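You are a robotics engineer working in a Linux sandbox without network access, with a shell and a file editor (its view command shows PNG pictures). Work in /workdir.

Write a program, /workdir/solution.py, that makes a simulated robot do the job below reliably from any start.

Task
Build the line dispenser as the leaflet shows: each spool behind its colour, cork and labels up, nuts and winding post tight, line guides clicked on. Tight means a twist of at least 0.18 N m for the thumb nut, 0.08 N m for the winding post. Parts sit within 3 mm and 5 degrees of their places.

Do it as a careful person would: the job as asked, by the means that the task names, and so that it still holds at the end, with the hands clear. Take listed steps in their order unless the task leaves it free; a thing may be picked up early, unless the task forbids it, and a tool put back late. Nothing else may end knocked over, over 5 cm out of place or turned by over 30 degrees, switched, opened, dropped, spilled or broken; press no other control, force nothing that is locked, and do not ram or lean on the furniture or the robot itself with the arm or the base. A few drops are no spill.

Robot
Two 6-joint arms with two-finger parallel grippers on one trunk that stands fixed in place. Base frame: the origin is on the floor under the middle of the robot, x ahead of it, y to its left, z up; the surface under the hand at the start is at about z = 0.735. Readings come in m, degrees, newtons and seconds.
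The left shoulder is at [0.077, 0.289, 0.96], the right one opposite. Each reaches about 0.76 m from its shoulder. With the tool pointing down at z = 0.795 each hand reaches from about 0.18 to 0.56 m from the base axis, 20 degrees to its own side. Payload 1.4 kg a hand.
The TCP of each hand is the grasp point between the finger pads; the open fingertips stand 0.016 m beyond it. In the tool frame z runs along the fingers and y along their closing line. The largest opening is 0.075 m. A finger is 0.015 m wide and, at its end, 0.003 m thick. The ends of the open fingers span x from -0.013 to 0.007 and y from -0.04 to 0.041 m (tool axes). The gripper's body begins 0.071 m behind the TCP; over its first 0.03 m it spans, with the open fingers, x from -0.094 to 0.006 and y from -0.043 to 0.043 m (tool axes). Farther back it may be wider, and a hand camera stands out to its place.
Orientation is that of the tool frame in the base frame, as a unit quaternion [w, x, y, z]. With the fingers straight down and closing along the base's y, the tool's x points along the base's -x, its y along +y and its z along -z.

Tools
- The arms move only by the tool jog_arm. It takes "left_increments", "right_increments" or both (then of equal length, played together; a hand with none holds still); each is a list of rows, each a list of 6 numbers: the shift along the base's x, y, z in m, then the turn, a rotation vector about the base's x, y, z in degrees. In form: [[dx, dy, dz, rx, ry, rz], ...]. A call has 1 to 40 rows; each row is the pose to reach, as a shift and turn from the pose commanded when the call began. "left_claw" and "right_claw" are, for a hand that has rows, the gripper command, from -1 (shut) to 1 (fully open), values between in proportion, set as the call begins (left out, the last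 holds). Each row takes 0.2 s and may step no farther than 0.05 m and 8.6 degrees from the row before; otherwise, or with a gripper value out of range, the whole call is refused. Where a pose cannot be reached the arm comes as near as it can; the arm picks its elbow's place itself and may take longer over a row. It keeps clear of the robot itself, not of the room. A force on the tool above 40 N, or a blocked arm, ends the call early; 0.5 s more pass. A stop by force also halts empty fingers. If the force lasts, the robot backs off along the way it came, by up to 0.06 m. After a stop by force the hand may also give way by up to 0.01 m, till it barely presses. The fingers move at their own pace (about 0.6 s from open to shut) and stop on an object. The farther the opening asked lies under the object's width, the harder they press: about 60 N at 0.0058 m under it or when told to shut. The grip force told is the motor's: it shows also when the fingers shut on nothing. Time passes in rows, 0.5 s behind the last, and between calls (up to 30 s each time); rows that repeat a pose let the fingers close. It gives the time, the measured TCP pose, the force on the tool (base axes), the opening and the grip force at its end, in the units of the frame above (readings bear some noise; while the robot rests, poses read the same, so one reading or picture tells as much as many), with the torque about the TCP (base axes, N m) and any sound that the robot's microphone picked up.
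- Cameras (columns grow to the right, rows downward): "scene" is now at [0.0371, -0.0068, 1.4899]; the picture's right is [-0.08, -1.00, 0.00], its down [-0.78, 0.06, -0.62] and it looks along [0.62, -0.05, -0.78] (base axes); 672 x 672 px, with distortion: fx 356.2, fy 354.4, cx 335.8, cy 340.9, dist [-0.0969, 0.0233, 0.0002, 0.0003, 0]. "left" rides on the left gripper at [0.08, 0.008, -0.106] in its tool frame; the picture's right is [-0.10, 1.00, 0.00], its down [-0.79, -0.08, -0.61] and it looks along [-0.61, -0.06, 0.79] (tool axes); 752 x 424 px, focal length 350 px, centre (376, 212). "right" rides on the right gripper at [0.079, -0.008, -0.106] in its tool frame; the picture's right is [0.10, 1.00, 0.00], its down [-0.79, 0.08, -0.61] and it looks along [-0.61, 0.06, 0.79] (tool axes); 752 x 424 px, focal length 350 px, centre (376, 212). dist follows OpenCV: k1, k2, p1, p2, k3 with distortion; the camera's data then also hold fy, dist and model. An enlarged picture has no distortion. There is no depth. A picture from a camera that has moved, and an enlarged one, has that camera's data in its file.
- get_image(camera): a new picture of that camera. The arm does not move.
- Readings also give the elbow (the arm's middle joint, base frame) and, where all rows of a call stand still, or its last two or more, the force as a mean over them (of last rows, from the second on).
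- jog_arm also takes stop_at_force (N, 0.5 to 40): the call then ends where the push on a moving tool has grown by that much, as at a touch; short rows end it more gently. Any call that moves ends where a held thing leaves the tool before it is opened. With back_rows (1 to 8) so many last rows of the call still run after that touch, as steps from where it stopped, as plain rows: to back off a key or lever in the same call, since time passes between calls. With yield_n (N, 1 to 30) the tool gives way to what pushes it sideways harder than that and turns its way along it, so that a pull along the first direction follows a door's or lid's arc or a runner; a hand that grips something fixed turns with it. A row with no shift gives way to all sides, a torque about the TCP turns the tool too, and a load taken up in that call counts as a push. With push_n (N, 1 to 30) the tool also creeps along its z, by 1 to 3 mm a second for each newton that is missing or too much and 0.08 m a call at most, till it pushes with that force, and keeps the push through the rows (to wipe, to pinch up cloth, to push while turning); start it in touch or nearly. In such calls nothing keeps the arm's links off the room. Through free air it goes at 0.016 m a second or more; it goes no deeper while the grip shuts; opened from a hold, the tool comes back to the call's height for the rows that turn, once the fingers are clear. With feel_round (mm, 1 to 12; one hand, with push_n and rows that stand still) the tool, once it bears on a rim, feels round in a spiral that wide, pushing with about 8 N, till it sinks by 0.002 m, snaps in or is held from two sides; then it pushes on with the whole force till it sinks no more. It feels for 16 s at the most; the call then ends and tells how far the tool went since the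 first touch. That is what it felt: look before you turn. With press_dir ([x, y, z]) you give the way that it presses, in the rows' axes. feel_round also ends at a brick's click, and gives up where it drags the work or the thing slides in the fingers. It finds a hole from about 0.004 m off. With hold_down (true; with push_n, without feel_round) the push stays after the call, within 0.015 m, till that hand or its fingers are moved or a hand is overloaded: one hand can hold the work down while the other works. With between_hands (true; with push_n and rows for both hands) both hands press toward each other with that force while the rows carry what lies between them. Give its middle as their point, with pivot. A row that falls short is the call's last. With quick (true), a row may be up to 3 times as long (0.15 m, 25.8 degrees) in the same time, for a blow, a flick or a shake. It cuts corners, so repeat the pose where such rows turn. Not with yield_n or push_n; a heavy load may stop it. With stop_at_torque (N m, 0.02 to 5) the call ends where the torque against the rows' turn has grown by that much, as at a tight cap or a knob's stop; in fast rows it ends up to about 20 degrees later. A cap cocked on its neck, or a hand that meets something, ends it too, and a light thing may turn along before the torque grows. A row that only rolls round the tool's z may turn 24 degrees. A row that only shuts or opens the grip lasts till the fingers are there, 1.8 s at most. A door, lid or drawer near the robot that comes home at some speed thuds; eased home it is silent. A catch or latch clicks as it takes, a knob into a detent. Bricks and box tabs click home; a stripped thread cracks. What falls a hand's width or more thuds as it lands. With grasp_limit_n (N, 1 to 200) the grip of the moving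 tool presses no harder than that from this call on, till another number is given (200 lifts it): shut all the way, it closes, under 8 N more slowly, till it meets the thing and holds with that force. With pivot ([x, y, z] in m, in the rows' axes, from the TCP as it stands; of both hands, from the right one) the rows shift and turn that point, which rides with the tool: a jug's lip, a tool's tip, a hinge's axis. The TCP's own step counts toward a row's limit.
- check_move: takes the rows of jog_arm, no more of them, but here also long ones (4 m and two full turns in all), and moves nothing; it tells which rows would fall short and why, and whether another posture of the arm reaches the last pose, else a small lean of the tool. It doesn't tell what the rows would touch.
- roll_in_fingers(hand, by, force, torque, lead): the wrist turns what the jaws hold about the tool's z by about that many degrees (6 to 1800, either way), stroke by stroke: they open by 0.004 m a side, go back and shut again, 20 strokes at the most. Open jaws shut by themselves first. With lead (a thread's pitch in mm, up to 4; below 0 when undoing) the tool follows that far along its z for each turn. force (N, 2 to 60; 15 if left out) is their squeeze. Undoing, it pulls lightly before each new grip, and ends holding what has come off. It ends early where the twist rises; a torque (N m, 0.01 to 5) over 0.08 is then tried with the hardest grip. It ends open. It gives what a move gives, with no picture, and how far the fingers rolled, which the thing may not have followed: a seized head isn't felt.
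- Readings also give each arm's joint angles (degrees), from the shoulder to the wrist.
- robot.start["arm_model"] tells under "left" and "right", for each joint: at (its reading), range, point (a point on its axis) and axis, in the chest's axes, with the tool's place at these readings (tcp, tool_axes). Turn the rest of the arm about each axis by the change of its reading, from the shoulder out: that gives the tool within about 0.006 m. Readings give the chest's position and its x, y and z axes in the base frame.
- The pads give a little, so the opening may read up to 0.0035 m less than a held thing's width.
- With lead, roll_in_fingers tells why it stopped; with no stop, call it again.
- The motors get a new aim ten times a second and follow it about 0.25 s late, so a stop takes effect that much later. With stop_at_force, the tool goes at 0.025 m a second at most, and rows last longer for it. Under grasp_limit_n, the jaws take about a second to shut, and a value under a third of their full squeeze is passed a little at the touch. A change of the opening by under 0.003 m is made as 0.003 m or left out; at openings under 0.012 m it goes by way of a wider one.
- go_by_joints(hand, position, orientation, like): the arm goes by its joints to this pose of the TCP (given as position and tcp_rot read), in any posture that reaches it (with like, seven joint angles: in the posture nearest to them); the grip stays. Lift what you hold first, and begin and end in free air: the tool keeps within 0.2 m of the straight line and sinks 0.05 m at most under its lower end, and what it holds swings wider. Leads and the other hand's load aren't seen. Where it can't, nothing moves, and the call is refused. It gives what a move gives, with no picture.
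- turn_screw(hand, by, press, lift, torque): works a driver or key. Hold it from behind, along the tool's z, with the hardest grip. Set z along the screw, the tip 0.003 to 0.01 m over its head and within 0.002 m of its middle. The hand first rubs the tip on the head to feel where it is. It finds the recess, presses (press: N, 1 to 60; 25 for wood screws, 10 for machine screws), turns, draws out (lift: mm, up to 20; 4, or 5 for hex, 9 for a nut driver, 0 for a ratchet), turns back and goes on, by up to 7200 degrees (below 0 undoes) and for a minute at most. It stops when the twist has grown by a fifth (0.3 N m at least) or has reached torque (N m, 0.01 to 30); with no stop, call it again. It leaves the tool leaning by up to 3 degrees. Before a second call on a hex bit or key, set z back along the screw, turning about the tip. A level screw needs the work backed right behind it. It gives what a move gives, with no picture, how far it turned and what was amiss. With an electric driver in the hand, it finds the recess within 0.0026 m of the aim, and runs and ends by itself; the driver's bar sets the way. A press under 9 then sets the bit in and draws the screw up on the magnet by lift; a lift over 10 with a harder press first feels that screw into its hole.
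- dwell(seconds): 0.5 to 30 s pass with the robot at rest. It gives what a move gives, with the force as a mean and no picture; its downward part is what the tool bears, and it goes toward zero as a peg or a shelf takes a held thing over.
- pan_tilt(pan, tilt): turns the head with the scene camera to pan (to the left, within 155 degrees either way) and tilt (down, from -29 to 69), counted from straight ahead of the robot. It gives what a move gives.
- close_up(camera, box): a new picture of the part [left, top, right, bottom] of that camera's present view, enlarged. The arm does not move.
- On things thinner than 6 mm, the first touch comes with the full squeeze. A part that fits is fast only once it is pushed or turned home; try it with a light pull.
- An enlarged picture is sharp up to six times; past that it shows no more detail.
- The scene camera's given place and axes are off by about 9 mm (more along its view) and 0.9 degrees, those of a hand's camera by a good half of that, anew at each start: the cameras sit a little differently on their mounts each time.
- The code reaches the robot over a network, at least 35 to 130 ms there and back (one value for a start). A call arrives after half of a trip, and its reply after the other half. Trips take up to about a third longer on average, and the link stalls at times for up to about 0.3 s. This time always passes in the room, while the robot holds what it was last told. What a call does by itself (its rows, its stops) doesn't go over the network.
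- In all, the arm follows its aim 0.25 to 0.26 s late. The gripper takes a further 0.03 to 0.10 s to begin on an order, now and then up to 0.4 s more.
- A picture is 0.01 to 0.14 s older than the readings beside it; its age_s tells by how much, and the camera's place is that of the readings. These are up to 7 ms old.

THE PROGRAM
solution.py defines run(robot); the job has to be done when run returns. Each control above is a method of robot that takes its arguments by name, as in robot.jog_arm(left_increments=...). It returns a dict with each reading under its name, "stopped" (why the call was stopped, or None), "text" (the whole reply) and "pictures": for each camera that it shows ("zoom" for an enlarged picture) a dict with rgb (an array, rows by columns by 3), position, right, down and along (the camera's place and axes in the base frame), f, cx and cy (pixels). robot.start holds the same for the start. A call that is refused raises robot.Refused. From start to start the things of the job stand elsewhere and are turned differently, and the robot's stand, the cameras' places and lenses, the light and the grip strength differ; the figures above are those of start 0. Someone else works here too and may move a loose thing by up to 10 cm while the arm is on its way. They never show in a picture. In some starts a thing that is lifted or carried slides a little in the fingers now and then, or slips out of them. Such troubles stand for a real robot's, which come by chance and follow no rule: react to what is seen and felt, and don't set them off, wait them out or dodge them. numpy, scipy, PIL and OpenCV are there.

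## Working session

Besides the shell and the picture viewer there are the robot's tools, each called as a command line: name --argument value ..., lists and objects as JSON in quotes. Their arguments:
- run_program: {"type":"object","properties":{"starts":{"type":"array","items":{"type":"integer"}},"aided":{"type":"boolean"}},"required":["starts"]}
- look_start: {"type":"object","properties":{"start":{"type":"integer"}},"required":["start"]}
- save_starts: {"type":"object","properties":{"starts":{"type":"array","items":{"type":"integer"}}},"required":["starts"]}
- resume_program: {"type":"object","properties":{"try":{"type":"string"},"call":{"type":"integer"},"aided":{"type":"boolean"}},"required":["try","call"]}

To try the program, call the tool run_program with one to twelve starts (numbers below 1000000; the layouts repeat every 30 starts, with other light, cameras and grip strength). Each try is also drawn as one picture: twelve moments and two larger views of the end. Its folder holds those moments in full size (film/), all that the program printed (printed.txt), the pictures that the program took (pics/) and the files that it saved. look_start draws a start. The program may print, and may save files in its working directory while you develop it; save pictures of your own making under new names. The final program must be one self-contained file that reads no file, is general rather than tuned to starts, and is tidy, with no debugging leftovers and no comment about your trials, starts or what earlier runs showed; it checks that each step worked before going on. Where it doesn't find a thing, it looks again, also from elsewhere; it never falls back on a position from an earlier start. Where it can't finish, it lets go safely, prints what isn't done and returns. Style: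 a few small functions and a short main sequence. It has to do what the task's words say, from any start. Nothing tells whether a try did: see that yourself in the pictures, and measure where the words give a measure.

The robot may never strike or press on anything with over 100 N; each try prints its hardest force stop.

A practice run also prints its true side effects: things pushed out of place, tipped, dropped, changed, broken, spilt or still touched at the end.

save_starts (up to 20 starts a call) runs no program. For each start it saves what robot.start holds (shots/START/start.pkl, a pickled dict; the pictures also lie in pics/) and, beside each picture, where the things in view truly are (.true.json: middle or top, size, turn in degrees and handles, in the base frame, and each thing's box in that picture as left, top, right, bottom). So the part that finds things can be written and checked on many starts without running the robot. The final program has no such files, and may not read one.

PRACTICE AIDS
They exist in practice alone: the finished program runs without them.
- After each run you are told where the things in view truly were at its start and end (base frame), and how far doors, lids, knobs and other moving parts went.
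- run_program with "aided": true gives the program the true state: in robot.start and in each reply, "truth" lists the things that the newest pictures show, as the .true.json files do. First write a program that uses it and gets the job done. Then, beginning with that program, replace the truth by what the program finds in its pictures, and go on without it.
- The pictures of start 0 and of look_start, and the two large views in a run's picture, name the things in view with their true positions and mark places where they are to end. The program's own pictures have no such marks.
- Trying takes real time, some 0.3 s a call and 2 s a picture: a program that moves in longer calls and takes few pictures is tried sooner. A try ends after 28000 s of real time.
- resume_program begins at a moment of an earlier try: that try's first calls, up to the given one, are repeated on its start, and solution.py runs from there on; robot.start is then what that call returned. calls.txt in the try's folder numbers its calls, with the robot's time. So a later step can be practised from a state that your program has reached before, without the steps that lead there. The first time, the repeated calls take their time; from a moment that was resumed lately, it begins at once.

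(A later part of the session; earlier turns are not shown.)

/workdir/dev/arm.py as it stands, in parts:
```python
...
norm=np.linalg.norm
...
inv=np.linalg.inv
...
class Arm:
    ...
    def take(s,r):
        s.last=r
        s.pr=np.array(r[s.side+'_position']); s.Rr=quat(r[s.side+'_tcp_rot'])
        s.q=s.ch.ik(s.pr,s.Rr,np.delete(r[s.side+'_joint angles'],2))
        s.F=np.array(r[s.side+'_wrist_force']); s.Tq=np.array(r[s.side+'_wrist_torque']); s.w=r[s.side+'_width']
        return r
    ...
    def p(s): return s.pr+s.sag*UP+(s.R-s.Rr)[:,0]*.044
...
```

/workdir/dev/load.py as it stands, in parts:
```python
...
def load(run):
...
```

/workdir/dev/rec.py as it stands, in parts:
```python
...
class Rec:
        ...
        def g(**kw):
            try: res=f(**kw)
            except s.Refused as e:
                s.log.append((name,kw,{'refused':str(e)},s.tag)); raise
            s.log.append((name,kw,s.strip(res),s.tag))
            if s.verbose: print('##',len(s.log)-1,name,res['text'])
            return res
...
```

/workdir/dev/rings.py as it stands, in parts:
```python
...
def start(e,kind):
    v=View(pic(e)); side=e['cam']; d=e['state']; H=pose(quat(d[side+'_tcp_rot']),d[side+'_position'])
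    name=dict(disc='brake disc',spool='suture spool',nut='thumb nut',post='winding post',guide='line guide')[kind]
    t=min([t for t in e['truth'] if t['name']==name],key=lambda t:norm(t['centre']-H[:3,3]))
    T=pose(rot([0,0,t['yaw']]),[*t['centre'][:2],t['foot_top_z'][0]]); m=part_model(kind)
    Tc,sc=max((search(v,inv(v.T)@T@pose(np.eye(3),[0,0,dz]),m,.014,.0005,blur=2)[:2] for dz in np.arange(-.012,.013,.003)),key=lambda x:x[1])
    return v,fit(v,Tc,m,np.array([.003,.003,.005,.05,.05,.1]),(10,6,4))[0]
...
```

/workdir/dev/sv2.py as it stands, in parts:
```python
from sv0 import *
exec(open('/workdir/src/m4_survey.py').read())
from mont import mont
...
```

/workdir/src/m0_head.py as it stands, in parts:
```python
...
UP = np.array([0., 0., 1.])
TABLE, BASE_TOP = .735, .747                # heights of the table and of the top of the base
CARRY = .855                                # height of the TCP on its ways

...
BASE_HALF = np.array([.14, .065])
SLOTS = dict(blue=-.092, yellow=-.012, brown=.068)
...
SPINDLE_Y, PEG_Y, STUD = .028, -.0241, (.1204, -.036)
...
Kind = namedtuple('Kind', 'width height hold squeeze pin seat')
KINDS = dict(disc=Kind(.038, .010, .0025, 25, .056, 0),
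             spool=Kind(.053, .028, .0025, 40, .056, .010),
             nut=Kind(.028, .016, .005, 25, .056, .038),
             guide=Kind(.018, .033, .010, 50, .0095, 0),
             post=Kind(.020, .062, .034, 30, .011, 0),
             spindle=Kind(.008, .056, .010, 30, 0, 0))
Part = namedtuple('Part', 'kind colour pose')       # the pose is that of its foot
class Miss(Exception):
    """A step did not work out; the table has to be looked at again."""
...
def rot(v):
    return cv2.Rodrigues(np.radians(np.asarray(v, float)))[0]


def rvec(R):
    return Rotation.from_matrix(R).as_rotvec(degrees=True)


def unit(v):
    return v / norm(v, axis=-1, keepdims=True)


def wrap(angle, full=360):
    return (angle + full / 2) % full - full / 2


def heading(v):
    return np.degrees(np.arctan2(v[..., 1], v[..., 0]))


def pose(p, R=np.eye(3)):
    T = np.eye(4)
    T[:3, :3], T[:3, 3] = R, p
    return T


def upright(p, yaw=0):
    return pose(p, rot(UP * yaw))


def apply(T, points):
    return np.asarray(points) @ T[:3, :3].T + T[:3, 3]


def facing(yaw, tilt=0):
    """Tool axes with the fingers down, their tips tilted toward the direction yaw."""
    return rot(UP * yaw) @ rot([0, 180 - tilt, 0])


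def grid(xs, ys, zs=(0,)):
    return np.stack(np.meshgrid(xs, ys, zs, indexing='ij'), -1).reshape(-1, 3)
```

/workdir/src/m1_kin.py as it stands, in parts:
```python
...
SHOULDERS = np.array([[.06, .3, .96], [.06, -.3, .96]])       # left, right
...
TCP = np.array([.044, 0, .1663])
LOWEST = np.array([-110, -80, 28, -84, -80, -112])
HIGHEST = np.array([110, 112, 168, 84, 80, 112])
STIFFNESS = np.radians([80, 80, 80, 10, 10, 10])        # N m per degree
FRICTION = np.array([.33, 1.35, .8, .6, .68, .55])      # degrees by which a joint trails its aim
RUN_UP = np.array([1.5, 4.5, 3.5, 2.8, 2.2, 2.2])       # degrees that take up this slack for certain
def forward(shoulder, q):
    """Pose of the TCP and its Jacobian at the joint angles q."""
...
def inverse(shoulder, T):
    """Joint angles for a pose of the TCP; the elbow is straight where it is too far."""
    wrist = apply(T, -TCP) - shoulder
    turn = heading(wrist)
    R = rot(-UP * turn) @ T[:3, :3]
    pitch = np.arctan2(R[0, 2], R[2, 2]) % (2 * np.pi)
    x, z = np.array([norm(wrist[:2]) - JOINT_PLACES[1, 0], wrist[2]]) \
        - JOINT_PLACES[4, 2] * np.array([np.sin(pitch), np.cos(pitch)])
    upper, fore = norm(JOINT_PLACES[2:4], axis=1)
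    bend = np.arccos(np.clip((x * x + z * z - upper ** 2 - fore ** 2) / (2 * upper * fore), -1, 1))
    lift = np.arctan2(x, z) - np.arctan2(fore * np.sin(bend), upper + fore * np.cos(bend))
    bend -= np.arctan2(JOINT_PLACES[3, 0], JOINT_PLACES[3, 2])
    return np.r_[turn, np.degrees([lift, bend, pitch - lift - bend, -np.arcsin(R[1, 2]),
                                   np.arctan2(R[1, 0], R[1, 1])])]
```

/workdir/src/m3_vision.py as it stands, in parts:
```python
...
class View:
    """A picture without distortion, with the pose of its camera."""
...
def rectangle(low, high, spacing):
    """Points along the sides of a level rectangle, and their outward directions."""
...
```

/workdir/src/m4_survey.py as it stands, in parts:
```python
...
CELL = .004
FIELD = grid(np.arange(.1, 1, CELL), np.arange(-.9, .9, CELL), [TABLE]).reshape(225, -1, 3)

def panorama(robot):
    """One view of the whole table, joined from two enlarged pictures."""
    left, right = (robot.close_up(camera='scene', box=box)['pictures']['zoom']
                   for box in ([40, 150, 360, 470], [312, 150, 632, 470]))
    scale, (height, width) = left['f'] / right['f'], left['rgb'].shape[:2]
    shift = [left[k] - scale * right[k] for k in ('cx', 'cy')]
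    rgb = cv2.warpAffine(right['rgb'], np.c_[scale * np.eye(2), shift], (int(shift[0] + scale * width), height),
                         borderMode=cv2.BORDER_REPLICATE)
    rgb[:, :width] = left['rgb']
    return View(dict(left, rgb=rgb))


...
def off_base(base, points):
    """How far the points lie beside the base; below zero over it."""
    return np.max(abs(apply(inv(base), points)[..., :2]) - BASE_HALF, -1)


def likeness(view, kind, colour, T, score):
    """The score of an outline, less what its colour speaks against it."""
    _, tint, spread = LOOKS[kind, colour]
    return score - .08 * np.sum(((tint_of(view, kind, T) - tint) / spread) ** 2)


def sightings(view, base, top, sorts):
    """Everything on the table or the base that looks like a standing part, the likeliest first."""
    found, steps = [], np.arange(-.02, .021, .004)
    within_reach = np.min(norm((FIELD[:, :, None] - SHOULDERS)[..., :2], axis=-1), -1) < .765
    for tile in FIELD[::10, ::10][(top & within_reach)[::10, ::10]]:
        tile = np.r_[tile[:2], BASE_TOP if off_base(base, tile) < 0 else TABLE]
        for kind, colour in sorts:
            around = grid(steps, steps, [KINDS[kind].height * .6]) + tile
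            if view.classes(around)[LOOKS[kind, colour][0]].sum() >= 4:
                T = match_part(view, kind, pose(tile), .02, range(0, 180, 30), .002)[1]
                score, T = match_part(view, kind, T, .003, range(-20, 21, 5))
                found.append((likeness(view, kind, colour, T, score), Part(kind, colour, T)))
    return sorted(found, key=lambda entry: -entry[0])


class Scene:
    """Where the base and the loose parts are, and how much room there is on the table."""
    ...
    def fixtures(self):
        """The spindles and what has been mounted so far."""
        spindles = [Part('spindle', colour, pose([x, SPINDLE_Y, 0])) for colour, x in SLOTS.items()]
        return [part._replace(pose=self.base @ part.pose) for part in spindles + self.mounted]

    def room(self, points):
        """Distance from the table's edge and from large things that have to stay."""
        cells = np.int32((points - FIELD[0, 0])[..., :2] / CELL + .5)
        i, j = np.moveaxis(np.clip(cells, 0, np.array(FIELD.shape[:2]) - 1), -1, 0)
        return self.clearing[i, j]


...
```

```bash
cd /workdir/src
python - <<'E'
s=open('m1_kin.py').read()
s=s.replace('''np.clip((x * x + z * z - upper ** 2 - fore ** 2) / (2 * upper * fore), -1, 1)''','''np.clip((x * x + z * z - upper ** 2 - fore ** 2) / (2 * upper * fore), -1, .985)''').replace("the elbow is straight where","the elbow is nearly straight where")
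open('m1_kin.py','w').write(s)
s=open('m0_head.py').read()
s=s.replace("spool=Kind(.053, .028, .0025,","spool=Kind(.053, .028, .010,").replace("nut=Kind(.028, .016, .005, 25,","nut=Kind(.028, .016, .005, 30,").replace("post=Kind(.020, .062, .034, 30,","post=Kind(.020, .062, .034, 40,").replace("spindle=Kind(.008, .056, .010,","spindle=Kind(.008, .056, .014,")
s=s.replace("CARRY = .855                                # height of the TCP on its ways","CARRY = .85                                 # height of the empty hand's TCP on its ways")
s=s.replace('''def apply(T''','''def raised(T, height):
    return pose(UP * height) @ T


def apply(T''')
open('m0_head.py','w').write(s)
s=open('m4_survey.py').read()
s=s.replace("def panorama(robot):","def panorama(robot, correction):").replace("return View(dict(left, rgb=rgb))","return View(dict(left, rgb=rgb), correction)")
s=s.replace('''        tile = np.r_[tile[:2], BASE_TOP if off_base(base, tile) < 0 else TABLE]
''','''        on_base = off_base(base, tile) < 0
        tile = np.r_[tile[:2], BASE_TOP if on_base else TABLE]
''').replace('''                found.append((likeness(view, kind, colour, T, score), Part(kind, colour, T)))''','''                score = likeness(view, kind, colour, T, score) - .15 * (off_base(base, T[:3, 3]) < .01)
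                found.append((score, Part(kind, colour, T)))''').replace('''        on_base = off_base(base, tile) < 0
        tile = np.r_[tile[:2], BASE_TOP if on_base else TABLE]
''','''        tile = np.r_[tile[:2], BASE_TOP if off_base(base, tile) < 0 else TABLE]
''')
open('m4_survey.py','w').write(s)
E
cat > m2_arm.py <<'E'


class Arm:
    """One arm, with what its camera has shown about the errors of its readings.

    reading: the TCP as the motors tell it. aim: as commanded. hand: as it is believed to be.
    """

    def __init__(self, robot, side, shoulder):
        self.robot, self.side, self.shoulder = robot, side, shoulder
        self.lean, self.sag, self.camera_error = np.zeros(3), 0., np.eye(4)
        self.lag = FRICTION.copy()
        self.read(robot.start)
        self.aim = self.reading

    def read(self, reply):
        w, x, y, z = reply[self.side + '_tcp_rot']
        self.reading = pose(reply[self.side + '_position'], Rotation.from_quat([x, y, z, w]).as_matrix())
        self.q = inverse(self.shoulder, self.reading)
        self.width, self.text = reply[self.side + '_width'], reply['text']

    def azimuth(self, T):
        return heading(T[:3, 3] - self.shoulder)

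    def radius(self, T):
        return norm(T[:2, 3] - self.shoulder[:2])

    def corrected(self, T, sign=1):
        """The true pose for a reading; with sign -1, the reading for a true pose."""
        pivot = T @ pose([-TCP[0], 0, 0])
        R = rot(sign * rot(UP * self.azimuth(pivot)) @ self.lean) @ T[:3, :3]
        return pose(pivot[:3, 3] + sign * self.sag * UP + TCP[0] * R[:, 0], R)

    @property
    def hand(self):
        return self.corrected(self.reading)

    def level(self, T, height, lean=False):
        """Learns from a thing seen at T that truly stands level at this height; returns its pose."""
        held = inv(self.hand) @ T
        if lean:
            self.lean = self.lean + rot(-UP * self.azimuth(self.hand)) @ np.degrees(np.cross(T[:3, 2], UP))
        self.sag += height - (self.hand @ held)[2, 3]
        T = self.hand @ held
        return upright(T[:3, 3], heading(T[:3, 0]))

    def joints(self, T):
        return inverse(self.shoulder, self.corrected(T, -1))

    def reaches(self, T):
        q = inverse(self.shoulder, T)
        return np.all((q > LOWEST) & (q < HIGHEST))

    def look(self, box=None):
        if box is None:
            picture = self.robot.get_image(camera=self.side)['pictures'][self.side]
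        else:
            picture = self.robot.close_up(camera=self.side, box=box)['pictures']['zoom']
        return View(picture, self.hand @ self.camera_error @ inv(self.reading))

    def play(self, poses, opening=None, **options):
        """Runs through these aims. Returns whether a stop on torque ended that early."""
        if opening is not None:
            options[self.side + '_claw'] = float(np.clip(opening / .0375 - 1, -1, 1))
        for first in range(0, len(poses), 40):
            rows = poses[first:first + 40]
            options[self.side + '_increments'] = [
                np.r_[T[:3, 3] - self.aim[:3, 3], rvec(T[:3, :3] @ self.aim[:3, :3].T)].tolist() for T in rows]
            reply = self.robot.jog_arm(**options)
            self.read(reply)
            cut_short = reply['stopped'] or 'out of reach' in self.text
            self.aim = self.reading if cut_short else rows[-1]
            if cut_short and 'torque grew' in self.text:
                return True
            if cut_short:
                raise Miss(reply['stopped'] or 'a pose is out of reach')
        return False

    def route(self, start, q, step=.035):
        """Aims that lead from the pose start to the joint angles q, evenly in height."""
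        q0, end = inverse(self.shoulder, start), forward(self.shoulder, q)[0]
        slip = start[:3, 3] - forward(self.shoulder, q0)[0][:3, 3]

        def at(t):
            T = pose(slip * (1 - t)) @ forward(self.shoulder, q0 + (q - q0) * t)[0]
            return raised(T, start[2, 3] * (1 - t) + end[2, 3] * t - T[2, 3])

        probes = [at(t) for t in np.linspace(0, 1, 7)]
        moves = [inv(a) @ b for a, b in zip(probes, probes[1:])]
        rows = int(6 * max(max(norm(T[:3, 3]) / step, norm(rvec(T[:3, :3])) / 7.5) for T in moves)) + 1
        return [at(t) for t in np.arange(1, rows + 1) / rows]

    def go(self, *goals, opening=None):
        poses = [self.aim]
        for T in goals:
            poses += self.route(poses[-1], np.clip(self.joints(T), LOWEST - 4, HIGHEST + 4))
        self.play(poses[1:] + poses[-1:], opening)

    def travel(self, T, height=CARRY, opening=None):
        """Goes up, and then over to the place above T."""
        self.go(*(raised(P, max(0, height - P[2, 3])) for P in (self.hand, T)), opening=opening)

    def shift(self, d, step=.008):
        rows = int(norm(d) / step) + 1
        self.play([pose(d * min(1, k / rows)) @ self.aim for k in range(1, rows + 2)])

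    def downward(self, T):
        """Joint angles at T, and the way that each joint turns as the hand comes down there."""
        q = self.joints(T)
        way = np.where(q >= self.joints(raised(T, .01)), 1, -1)
        way[[0, 4, 5]] = 1
        return q, way

    def settle(self, T):
        """Comes to T exactly: every joint arrives from a known side and is aimed past it by its lag."""
        q, way = self.downward(T)
        aim = q + way * self.lag
        run_up = [forward(self.shoulder, aim - way * RUN_UP * t)[0] for t in (1, .72, .5, .34, .22, .12, .05, 0, 0)]
        self.play(self.route(self.aim, aim - way * RUN_UP, .025) + run_up)
        self.lag += (np.clip(way * (aim - self.q), 0, 2.5 * FRICTION) - self.lag) / 2

    def flex(self, q, force):
        """By how much the joints have to be aimed farther for the hand to push with this force."""
        return forward(self.shoulder, q)[1][:3].T @ force / STIFFNESS

    def press(self, T, force):
        """Pushes straight down at T."""
        q, way = self.downward(T)
        poses = self.route(self.aim, q + way * self.lag + self.flex(q, -UP * force), .005)
        self.play(poses + poses[-1:])

    def glide(self, d, push=np.zeros(3), step=.01):
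        """Moves straight by d from where the hand truly is, allowing for friction and for a push."""
        aims = []
        for t in np.linspace(0, 1, int(norm(d) / step) + 2):
            q = inverse(self.shoulder, pose(d * t) @ self.reading)
            rates = np.linalg.solve(forward(self.shoulder, q)[1], np.r_[unit(d), 0, 0, 0])
            aims.append(q + np.tanh(2 * rates) * FRICTION + self.flex(q, push))
        self.play(self.route(self.aim, aims[0], .015) + [forward(self.shoulder, q)[0] for q in aims[1:]])

    def roll(self, angle, pace, sink=0, **options):
        """Turns the hand about the line of its fingers, clockwise as seen from above."""
        rows = int(abs(angle) / pace) + 1
        return self.play([raised(self.aim, -sink * min(1, 3 * t)) @ upright(0, angle * t)
                          for t in np.arange(1, rows + 1) / rows], **options)

    def shut(self, force):
        self.play([self.aim], 0, grasp_limit_n=force)

    def let_go(self, spare, rise):
        """Takes all strain off what is held, opens by so much and rises."""
        self.play(self.route(self.aim, self.q, .015))
        self.play([self.aim], self.width + spare)
        self.glide(UP * rise, step=.015)
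E
cat > m5_plan.py <<'E'

# ---------------------------------------------------------------- planning

# A move that could be made. blockers: loose parts in its way. zone: the points that it needs free.
Move = namedtuple('Move', 'cost skill details blockers zone')
# A way to hold a part: the hand's pose in the frame of the part, and the part's pose.
Hold = namedtuple('Hold', 'cost grip pose blockers zone')
UPRIGHT_REACH = .445
TRAILING = .11          # the base turns about its middle as if its weight lay this far out


def cheapest(options):
    return min(filter(None, options), key=lambda option: option.cost, default=None)


def gripper(opening):
    """Points on the fingers, the gripper's body and its camera, in the tool frame."""
    fingers = [[x, side * (opening / 2 + y), .016 - .081 * t]
               for t in np.linspace(0, 1, 9) for side in (-1, 1) for y in (0, .003 + .023 * t)
               for x in np.linspace(-.013 - .081 * t, .007, int(3 + 8 * t))]
    body = grid(np.linspace(-.094, .006, 9), np.linspace(-.043, .043, 8), (-.071, -.101))
    box = np.linspace(-1, 1, 5)
    camera = grid(box, box, box) * [.024, .03, .024] @ rot([0, 37, 0]) + [.08, 0, -.106]
    return np.vstack([fingers, body, camera])


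def opening_for(kind):
    return min(.075, KINDS[kind].width + .02)


def grip_on(kind, tilt=0, yaw=0):
    """The hand's pose in the frame of a part that it holds between its pads."""
    R = facing(yaw, tilt)
    height = KINDS[kind].hold - (R @ [.007, 0, .016])[2]
    contact = .014 if kind == 'spool' else .005 if kind == 'disc' else .008       # from the fingertips
    return pose((R @ [.002, 0, contact - .016]) * [1, 1, 0] + UP * height, R)


def gaps(points, parts):
    """How near the points come to each part, from the side or from above."""
    sizes = np.reshape([KINDS[part.kind][:2] for part in parts], (-1, 2))
    d = points[:, None] - np.reshape([part.pose[:3, 3] for part in parts], (-1, 3))
    return np.maximum(norm(d[..., :2], axis=-1) - sizes[:, 0] / 2, d[..., 2] - sizes[:, 1]).min(0, initial=1)


def crowding(scene, points, own, fixed=None):
    """What it costs to have the gripper at these points, and the loose parts that are in its way."""
    points = points[points[:, 2] < .83]
    floor = np.where(off_base(scene.base, points) < .003, BASE_TOP, TABLE)
    fixed, loose = ([part for part in parts if norm(part.pose[:3, 3] - own[:3, 3]) > .002]
                    for parts in (scene.fixtures() if fixed is None else fixed, scene.parts))
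    near_fixed, near_loose = gaps(points, fixed), gaps(points, loose)
    if np.any(points[:, 2] < floor) or np.any(near_fixed < .001):
        return np.inf, []
    blockers = [part for part, gap in zip(loose, near_loose) if gap < .004]
    return np.sum(np.clip(1 - np.r_[near_fixed, near_loose] / .015, 0, 1)) + 3 * len(blockers), blockers


def best_hold(arm, scene, kind, T, tilt, across=0, opening=None):
    """The best of the ways in which the hand can be round a part at T, or None."""
    azimuth, grip, shape = arm.azimuth(T), grip_on(kind, tilt, across), gripper(opening or opening_for(kind))
    margin = pose(rot(UP * azimuth) @ [.01, 0, .03])
    yaws = heading(T[:3, 0]) + np.array([0, 180]) if kind == 'guide' \
        else azimuth + np.array([0, 20, -20, 40, -40, 65, -65, 90, -90])
    holds = []
    for yaw in yaws:
        hand = upright(T[:3, 3], yaw) @ grip
        if arm.reaches(hand) and arm.reaches(margin @ hand):
            points = apply(hand, shape)
            cost, blockers = crowding(scene, points, T)
            cost += tilt / 15 + abs(wrap(yaw + across - azimuth)) / 150
            if cost < np.inf:
                holds.append(Hold(cost, grip, upright(T[:3, 3], yaw), blockers, points[points[:, 2] < .8]))
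    return cheapest(holds)


def holds_on(arms, scene, part, tilts):
    """Every arm and manner of grip that can take the part, with the best hold of that manner."""
    for arm in arms:
        for tilt in tilts:
            for across in (0, 90) if part.kind == 'guide' else (0,):
                hold = best_hold(arm, scene, part.kind, part.pose, tilt, across)
                if hold:
                    yield arm, tilt, across, hold


def plan_mounting(arms, scene, part, home):
    """Taking the part straight to its home, which is given in the frame of the base."""
    moves, opening = [], KINDS[part.kind].width + .008
    for arm, tilt, across, source in holds_on(arms, scene, part, (0, 5) if part.kind in ('guide', 'post')
                                              else (0, 5, 10, 15)):
        if part.kind == 'guide' and across == 0:
            opening = GUIDE_BODY[1] + .008
        target = best_hold(arm, scene, part.kind, scene.base @ home.pose, tilt, across, opening)
        if target:
            moves.append(Move(source.cost + target.cost, mount,
                              (arm, part._replace(pose=source.pose), source.grip,
                               home._replace(pose=inv(scene.base) @ target.pose)),
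                              source.blockers + target.blockers, np.vstack([source.zone, target.zone])))
    return cheapest(moves)


def free_spots(scene, part, zone):
    """Places on the bare table for the part, those near it and handy for an arm first."""
    spots = FIELD[::6, ::6].reshape(-1, 3)
    reach = norm((spots[:, None] - SHOULDERS)[..., :2], axis=-1).min(1)
    spots = spots[(scene.room(spots) > .06) & (off_base(scene.base, spots) > .06) & (abs(reach - .34) < .1)]
    taken = np.vstack([zone] + [other.pose[:3, 3] for other in scene.parts])
    spots = spots[norm((spots[:, None] - taken)[..., :2], axis=-1).min(1) > .075]
    return spots[np.argsort(norm(spots - part.pose[:3, 3], axis=1))]


def plan_shifting(arms, scene, part, zone=np.zeros((0, 3)), home=None):
    """Setting the part down outside the zone; with home, where it can be mounted from."""
    holds = sorted(holds_on(arms, scene, part, (0, 10, 20, 26, 32, 37, 42)), key=lambda entry: entry[-1].cost)
    for arm, tilt, across, source in holds[:4]:
        for spot in free_spots(scene, part, zone):
            T = upright(spot, arm.azimuth(pose(spot)) - across)
            target = best_hold(arm, scene, part.kind, T, tilt, across)
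            if not target or target.blockers:
                continue
            onward = home and plan_mounting(arms, scene, part._replace(pose=target.pose), home)
            if not home or onward:
                return Move(source.cost + 3, shift_part, (arm, part._replace(pose=source.pose), source.grip,
                                                          target.pose), source.blockers, source.zone)
    return None


def rake_on(arm, part, tilt, roll):
    """The pose of the shut hand with its tip on the middle of a part's top."""
    R = facing(arm.azimuth(part.pose), tilt) @ rot(UP * roll)
    return pose(apply(part.pose, UP * KINDS[part.kind].height) - R @ [-.003, np.sign(roll) * .005, .015], R)


def plan_raking(arms, scene, part):
    """Drawing a part that is too far to grip nearer with a fingertip."""
    arm, moves = min(arms, key=lambda arm: arm.radius(part.pose)), []
    pull = rot(UP * arm.azimuth(part.pose)) @ [min(-.03, .615 - arm.radius(part.pose)), 0, 0]
    for tilt in (48, 52, 56, 60):
        for roll in (90, -90):
            hand = rake_on(arm, part, tilt, roll)
            points = np.vstack([apply(hand, gripper(.004)) + pull * t for t in (0, .33, .67, 1)])
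            cost, blockers = crowding(scene, points, part.pose)
            cost += tilt / 15 + 8 + 20 * (not arm.reaches(pose(-.012 * unit(pull)) @ hand)) * (70 - tilt)
            if cost < np.inf:
                moves.append(Move(cost, rake, (arm, part, tilt, roll, pull), blockers, points[points[:, 2] < .8]))
    return cheapest(moves)


def awkwardness(base):
    """How far the pins of the base lie beyond an upright hand, and how many hand-overs it would take."""
    pins = np.array([(x, y, 0) for y in (SPINDLE_Y, PEG_Y) for x in SLOTS.values()] + [(*STUD, 0)])
    reach = norm((apply(base, pins)[:, None] - SHOULDERS)[..., :2], axis=-1)
    beyond = np.maximum(0, abs(reach.min(1) - (UPRIGHT_REACH + .21) / 2) - (UPRIGHT_REACH - .21) / 2)
    far = np.clip((np.r_[reach[:3, 0] - .5, reach[:3, 0] - .5, reach[:3, 1] - .5, reach[3:, 1] - .46]) / .04, 0, 1)
    return beyond, far.sum()


def drawn(base, handle, d):
    """The pose of the base after its point handle has been drawn by the short way d."""
    lever = base[:3, :3] @ handle
    turn = np.degrees(np.cross(lever, d)[2] / (TRAILING ** 2 + lever[:2] @ lever[:2]))
    base = upright(0, turn) @ base
    return pose(apply(upright(0, -turn) @ base, handle) + d - base[:3, :3] @ handle, base[:3, :3])


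def pulls(arm, scene, handle, hold, direction):
    """The hauls, longer and longer, that draw the base by this handle in one direction."""
    rim = np.vstack([rectangle(-BASE_HALF, BASE_HALF, .03)[0], grid((-1, 1), (-1, 1)) * [*BASE_HALF, 0]])
    at, least_room = apply(inv(scene.base), handle.pose[:3, 3]), min(.025, scene.room(apply(scene.base, rim)).min())
    loose = [part for part in scene.parts if off_base(scene.base, part.pose[:3, 3]) > 0]
    feet = np.reshape([part.pose[:3, 3] for part in loose], (-1, 3))
    margins = np.minimum([KINDS[part.kind].width / 2 + .025 for part in loose], off_base(scene.base, feet) - .002)
    base, zone, blocked = scene.base, [hold.zone], np.zeros(len(loose), bool)
    for length in np.arange(.02, .37, .02):
        base = drawn(base, at, .02 * direction)
        T = pose(apply(base, at))
        hand = upright(T[:3, 3], heading(hold.pose[:3, 0]) + arm.azimuth(T) - arm.azimuth(hold.pose)) @ hold.grip
        points = apply(hand, gripper(opening_for(handle.kind)))
        points = points[points[:, 2] < .82]
        fixed = [part._replace(pose=base @ inv(scene.base) @ part.pose) for part in scene.fixtures()
                 if norm(part.pose[:2, 3] - handle.pose[:2, 3]) > .002]
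        if scene.room(apply(base, rim)).min() < least_room or not arm.reaches(hand) or gaps(points, fixed).min() < .004:
            return
        blocked = blocked | (off_base(base, feet) < margins) | (gaps(points, loose) < .006)
        zone.append(apply(base, rim))
        beyond, handovers = awkwardness(base)
        yield Move(100 * beyond.sum() + handovers / 2 + blocked.sum() + hold.cost / 2 + length * 3 + 1, haul,
                   (arm, handle._replace(pose=hold.pose), hold.grip, length * direction),
                   [part for part, hit in zip(loose, blocked) if hit], np.vstack(zone))


def plan_hauling(arms, scene):
    """Drawing the base to a handier place, or None where it lies well enough."""
    beyond, handovers = awkwardness(scene.base)
    if beyond.max() < .012 and (scene.mounted or handovers < 5):
        return None
    handles = {part.colour: part for part in scene.fixtures() if part.kind in ('spindle', 'spool', 'nut')}
    moves = []
    for arm in arms:
        for handle in handles.values():
            hold = cheapest(hold for *_, hold in holds_on([arm], scene, handle, (0, 10, 20, 26, 32, 37, 42)))
            for angle in range(0, 360, 15) if hold else ():
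                moves += pulls(arm, scene, handle, hold, rot(UP * angle)[:, 0])
    best = cheapest(moves)
    return best if best and best.cost < 100 * beyond.sum() + handovers / 2 + 2 * (beyond.max() > .012) else None


def plan(arms, scene, home):
    """The next move toward having a part in this home."""
    parts = [part for part in scene.parts if part[:2] == sort_of(home)]
    if not parts:
        raise Miss('it is not to be seen')
    move = plan_hauling(arms, scene) \
        or cheapest(plan_mounting(arms, scene, part, home) for part in parts) \
        or cheapest(plan_shifting(arms, scene, part, home=home) for part in parts) \
        or cheapest(plan_raking(arms, scene, part) for part in parts)
    zone = np.zeros((0, 3))
    for _ in range(4):
        if not move or not move.blockers:
            break
        zone = np.vstack([zone, move.zone])
        move = cheapest(plan_shifting(arms, scene, part, zone) or plan_raking(arms, scene, part)
                        for part in move.blockers)
    if not move or move.blockers:
        raise Miss('there is no way to get at it')
    return move


def sort_of(home):
    """The sort of loose part that belongs in a home: only spools go by colour."""
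    return home.kind, home.colour if home.kind == 'spool' else ''


def homes():
    """Where the parts belong on the base, in the order of the leaflet."""
    rows = ('disc', SPINDLE_Y), ('spool', SPINDLE_Y), ('nut', SPINDLE_Y), ('guide', PEG_Y)
    return [Part(kind, colour, pose([x, y, KINDS[kind].seat])) for kind, y in rows for colour, x in SLOTS.items()] \
        + [Part('post', '', pose([*STUD, 0]))]
E
cat > ../dev/pl.py <<'E'
# offline planner simulation on the true layouts
import sys,time,json,glob,pickle
exec(''.join(open(f'/workdir/src/{m}.py').read() for m in('m0_head','m1_kin','m2_arm','m3_vision','m4_survey','m5_plan')))
np.set_printoptions(precision=2,suppress=True,linewidth=170)
mount,shift_part,rake,haul='mount','shift','rake','haul'
NAME={'brake disc':'disc','suture spool':'spool','thumb nut':'nut','line guide':'guide','winding post':'post'}
def layout(s):
    T={}
    for f in glob.glob(f'/workdir/shots/{s}/pics/*.true.json'):
        for t in json.load(open(f))['things']: T[(t['name'],tuple(t['centre']))]=t
    for r in glob.glob('/workdir/runs/025_*'):
        if int(r.split('start')[1])%30==s:
            T={(t['name'],tuple(t['centre'])):t for n,kw,x,*_ in pickle.load(open(r+'/log.pkl','rb')) for t in x.get('truth') or []}
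            T={(k[0],i):t for i,(k,t) in enumerate(T.items())}
    T=list(T.values()); S=Scene.__new__(Scene); S.mounted=[]; S.parts=[]; cols=list(SLOTS); free=np.zeros(FIELD.shape[:2],bool); tray=None
    for t in T:
        if t['name']=='dispenser base': S.base=upright([*t['centre'][:2],BASE_TOP],t['yaw'])
        elif t['name']=='fittings tray': tray=upright([*t['centre'][:2],0],t['yaw']); size=t['size']
        elif not any(norm(p.pose[:2,3]-t['centre'][:2])<.01 for p in S.parts): k=NAME[t['name']]; S.parts.append(Part(k,cols.pop() if k=='spool' else '',upright([*t['centre'][:2],TABLE],t['yaw'])))
    if tray is None:
        P=np.array([p.pose[:3,3] for p in S.parts if p.kind in('nut','guide','post')]); N=[p for p in S.parts if p.kind=='nut']
        tray=upright(P.mean(0),heading(N[0].pose[:3,3]-N[1].pose[:3,3])); size=(.25,.19)
    free=(FIELD[...,0]>.19)&(FIELD[...,0]<.82)&(FIELD[...,1]>tray[1,3]-.25)&(FIELD[...,1]<tray[1,3]+.95)&(np.max(abs(apply(inv(tray),FIELD)[...,:2])-np.array(size[:2])/2,-1)>0)
    S.clearing=cv2.distanceTransform(np.uint8(free),cv2.DIST_L2,5)*CELL
    return S
class Rb: start=pickle.load(open('/workdir/shots/0/start.pkl','rb'))
arms=[Arm(Rb,s,h) for s,h in zip(('left','right'),SHOULDERS)]
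def sim(s,rng=None):
    S=layout(s); out=[]; tm=0
    for home in homes():
        if not any(p[:2]==sort_of(home) for p in S.parts): S.mounted.append(home); out.append('?'); continue
        for k in range(10):
            t0=time.time()
            try: m=plan(arms,S,home)
            except Miss as e: out.append(f'MISS {home.kind} {e}'); break
            tm=max(tm,time.time()-t0); a=m.details[0]; p=m.details[1]; rest=[q for q in S.parts if norm(q.pose[:2,3]-p.pose[:2,3])>.002]
            tilt=lambda g:round(np.degrees(np.arccos(-g[2,2])))
            if m.skill=='mount': S.parts=rest; S.mounted.append(home); out.append(f'{a.side[0]}{p.kind[0].upper()}{tilt(m.details[2])}'); break
            if m.skill=='shift': S.parts=rest+[p._replace(pose=m.details[3])]; out.append(f'{a.side[0]}>{p.kind[0]}{tilt(m.details[2])}')
            if m.skill=='rake': S.parts=rest+[p._replace(pose=pose(m.details[4])@p.pose)]; out.append(f'rake{p.kind[0]}{m.details[2]}')
            if m.skill=='haul':
                d=m.details[3]; at=apply(inv(S.base),p.pose[:3,3]); n=int(round(norm(d)/.02))
                for i in range(n): S.base=drawn(S.base,at,d/n)
                out.append(f'[{a.side[0]}haul{tilt(m.details[2])} {norm(d)*100:.0f}cm→{S.base[0,3]*100:.0f},{S.base[1,3]*100:.0f},{heading(S.base[:3,0]):.0f}]')
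        else: out.append('LOOP')
    b,h=awkwardness(S.base); print(s,' '.join(out),f'| {b.max()*1e3:.0f} n={len(out)} t={tm:.1f}',flush=True)
if __name__=='__main__':
    for s in map(int,sys.argv[1:]): sim(s)
E
cd ../dev; export OMP_NUM_THREADS=1 OPENBLAS_NUM_THREADS=1; (timeout 550 python pl.py $(seq 0 14) > /tmp/a.txt 2>&1 &  timeout 550 python pl.py $(seq 15 29) > /tmp/b.txt 2>&1; wait); cat /tmp/a.txt /tmp/b.txt
```

```text
0 l>d0 [lhaul32 24cm→36,4,-54] [rhaul0 4cm→36,1,-63] lD0 lD0 ? lS0 l>s20 lS0 l>s32 lS0 rN0 rN15 r>n26 rN0 rG0 rG0 rG0 rP0 | 0 n=19 t=1.4
1 [lhaul0 8cm→37,10,-151] lD0 lD0 lD0 ? lS0 lS0 r>n0 lN0 rN10 rN0 r>g0 lG0 r>g0 lG0 rG0 rP0 | 1 n=17 t=1.6
2 l>d0 [lhaul0 10cm→37,15,169] lD0 lD0 l>d42 lD0 lS0 l>s32 lS0 lS10 r>n0 lN0 r>n20 rN15 r>n37 lN0 r>g0 lG5 r>g10 lG5 r>g20 lG0 r>p0 lP0 | 0 n=24 t=1.7
3 [lhaul0 16cm→36,0,-77] lD0 l>d32 lD0 l>d32 lD0 lS0 l>s20 lS0 lS5 rN0 rN0 rN0 rG0 rG0 rG0 rP0 | 0 n=17 t=2.1
4 [rhaul0 10cm→37,-13,163] l>d20 rD15 r>d32 rD0 r>d32 rD0 l>s0 rS0 l>s20 rS15 lS0 rN0 rN0 rN0 rG0 rG0 rG0 rP0 | 0 n=19 t=4.7
5 r>d0 [lhaul20 24cm→39,-5,-60] rD0 l>d37 lD0 raked48 l>d32 rD15 lS0 rakes56 l>s37 lS0 l>s20 rS15 rN10 r>n20 rN0 r>n26 rN0 rG0 rG0 rG5 r>p20 rP0 | 0 n=24 t=7.4
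6 lD0 l>d32 lD0 raked48 l>d32 lD0 lS0 lS15 lS0 rN0 rN0 rN0 rG0 rG0 rG0 rP0 | 0 n=16 t=0.2
7 [lhaul0 16cm→38,21,-21] lD0 lD15 l>s32 raked48 l>d32 lD0 lS0 lS0 lS0 r>n0 lN15 r>n10 lN15 r>n26 lN15 r>g0 lG0 r>g0 lG0 r>g10 lG0 r>p0 lP0 | 4 n=24 t=3.1
8 [lhaul0 10cm→37,14,165] lD0 l>d26 lD0 l>d26 lD0 lS0 rakes48 l>s37 lS0 lS0 r>n0 lN0 rN15 rN10 r>g0 lG0 r>g0 lG0 r>g0 lG0 r>p0 lP0 | 0 n=23 t=1.7
9 [lhaul20 16cm→34,0,-84] lD0 r>d32 lD0 l>d42 lD0 lS0 lS15 lS5 rN0 rN0 rN0 rG0 rG0 rG0 rP0 | 0 n=16 t=1.9
10 r>d0 [lhaul20 18cm→33,-1,-87] rD0 lD15 l>d42 lD0 lS0 rakes48 l>s37 lS0 lS0 rN15 r>n20 rN0 r>n26 rN0 rG0 rG0 rG0 rP0 | 0 n=20 t=2.1
11 r>d0 l>d0 [lhaul37 26cm→33,2,-107] lD0 rD0 l>s20 raked48 l>d32 lD0 lS0 l>s32 lS0 lS0 rN15 rN0 rN15 rG0 rG0 rG0 rP0 | 0 n=20 t=2.6
12 lD15 l>d26 lD0 l>s32 raked48 l>d32 lD0 lS0 lS0 lS0 r>n0 lN15 r>n20 lN0 r>n26 lN0 r>g0 lG0 r>g0 lG0 r>g10 lG0 rP0 | 0 n=23 t=1.6
13 [rhaul0 12cm→37,-10,157] r>d20 rD0 l>d26 lD15 r>d32 rD0 rS0 rakes48 l>s37 lS15 lS0 rN15 rN15 r>n20 rN0 rG0 rG0 rG0 rP0 | 3 n=20 t=2.5
14 [lhaul0 12cm→37,8,35] [rhaul0 20cm→33,-7,75] lD0 lD0 l>d32 lD0 lS15 rakes48 l>s37 lS0 lS0 rN0 r>n20 rN0 r>n26 lN0 rG0 rG0 r>g10 rG0 rP0 | 0 n=21 t=1.5
15 l>d0 [lhaul0 20cm→28,4,-92] lD0 l>d32 lD0 l>d32 lD0 lS0 rakes48 l>s37 lS0 lS0 rN0 rN0 rN0 rG0 rG0 rG0 rP0 | 0 n=19 t=1.7
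16 l>d0 [lhaul37 26cm→37,-2,-43] [rhaul0 2cm→36,-2,-47] lD0 lD0 l>d42 lD0 lS0 l>s26 lS0 lS15 rN15 rN15 rN15 rG0 rG0 rG0 rP0 | 0 n=18 t=1.5
17 l>d0 l>s0 [lhaul20 22cm→32,4,-80] lD0 lD0 l>d26 lD0 lS0 l>s26 lS0 lS0 rN15 rN0 rN0 rG0 rG0 rG0 rP0 | 0 n=18 t=3.2
18 l>d0 [rhaul0 26cm→35,-1,126] lD0 lD0 raked52 r>d32 rD0 lS15 l>s37 lS0 l>s26 lS0 rN0 rN0 rN15 rG0 rG0 rG0 rP0 | 0 n=19 t=1.6
19 [lhaul42 26cm→33,-1,-111] lD0 lD0 l>d32 lD0 lS0 l>s26 lS0 lS0 rN0 rN0 rN0 rG0 rG0 rG0 rP0 | 0 n=16 t=1.6
20 l>d0 l>s0 l>d0 [lhaul42 30cm→36,8,-55] lD0 lD0 l>s20 l>s42 raked60 l>d32 lD0 lS0 lS0 lS0 r>n0 lN15 rN15 r>n26 rN0 rG5 rG0 r>g10 rG0 rP0 | 2 n=24 t=8.1
21 [lhaul20 22cm→32,-4,74] lD0 l>d20 lD0 raked48 r>d32 rD0 lS0 l>s42 lS0 lS15 rN0 rN0 rN15 rG0 rG0 rG0 rP0 | 0 n=18 t=2.1
22 [lhaul0 10cm→37,6,49] lD0 lD0 l>d26 lD0 lS0 rakes56 l>s37 lS0 l>s20 lS0 rN0 rN0 r>n0 lN15 rG0 rG0 r>g0 lG0 r>p0 lP0 | 7 n=21 t=1.6
23 [lhaul0 22cm→38,22,-27] [lhaul0 20cm→35,8,-73] lD0 l>d20 lD0 l>d37 lD0 lS0 rakes48 l>s37 lS0 l>s20 lS0 r>n0 lN0 rN5 rN0 r>g0 lG5 rG0 rG0 rP0 | 0 n=22 t=1.7
24 [lhaul20 16cm→34,-3,-60] lD0 lD15 l>d32 lD0 lS0 rakes48 l>s42 lS0 lS0 rN0 rN0 rN15 rG0 rG0 rG0 rP0 | 0 n=17 t=1.8
25 l>d0 [lhaul20 26cm→38,-2,-66] lD0 rD0 ? lS0 rakes48 l>s42 lS0 lS15 rN15 rN15 r>n20 rN0 rG0 rG0 rG0 rP0 | 8 n=18 t=2.1
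26 l>d0 [lhaul0 20cm→37,22,-36] [lhaul0 28cm→35,-0,-93] lD0 l>d37 lD0 raked48 l>d32 lD0 lS0 rakes48 l>s37 lS0 lS15 rN0 rN15 r>n20 rN0 rG0 rG0 rG0 rP0 | 0 n=22 t=2.1
27 l>d0 [lhaul26 20cm→38,12,46] lD0 lD0 l>d20 lD0 ? lS0 l>s26 lS0 rN15 rN15 r>n20 lN15 rG0 rG0 r>g0 lG0 r>p0 lP0 | 0 n=20 t=2.0
28 l>d0 [lhaul32 28cm→37,14,-167] lD0 lD0 lD0 lS0 l>s26 lS0 lS0 r>n0 lN0 rN15 rN0 r>g0 lG0 r>g0 lG5 r>g0 lG0 rP0 | 0 n=20 t=2.0
29 l>s0 l>d0 l>d0 [lhaul42 36cm→43,19,-41] [lhaul0 4cm→39,20,-42] lD0 lD0 r>d0 lD0 lS0 l>s20 lS0 lS0 r>n0 lN15 r>n0 lN15 r>n0 lN15 r>g0 lG0 r>g0 lG0 r>g0 lG5 r>p0 lP0 | 0 n=27 t=2.0
```

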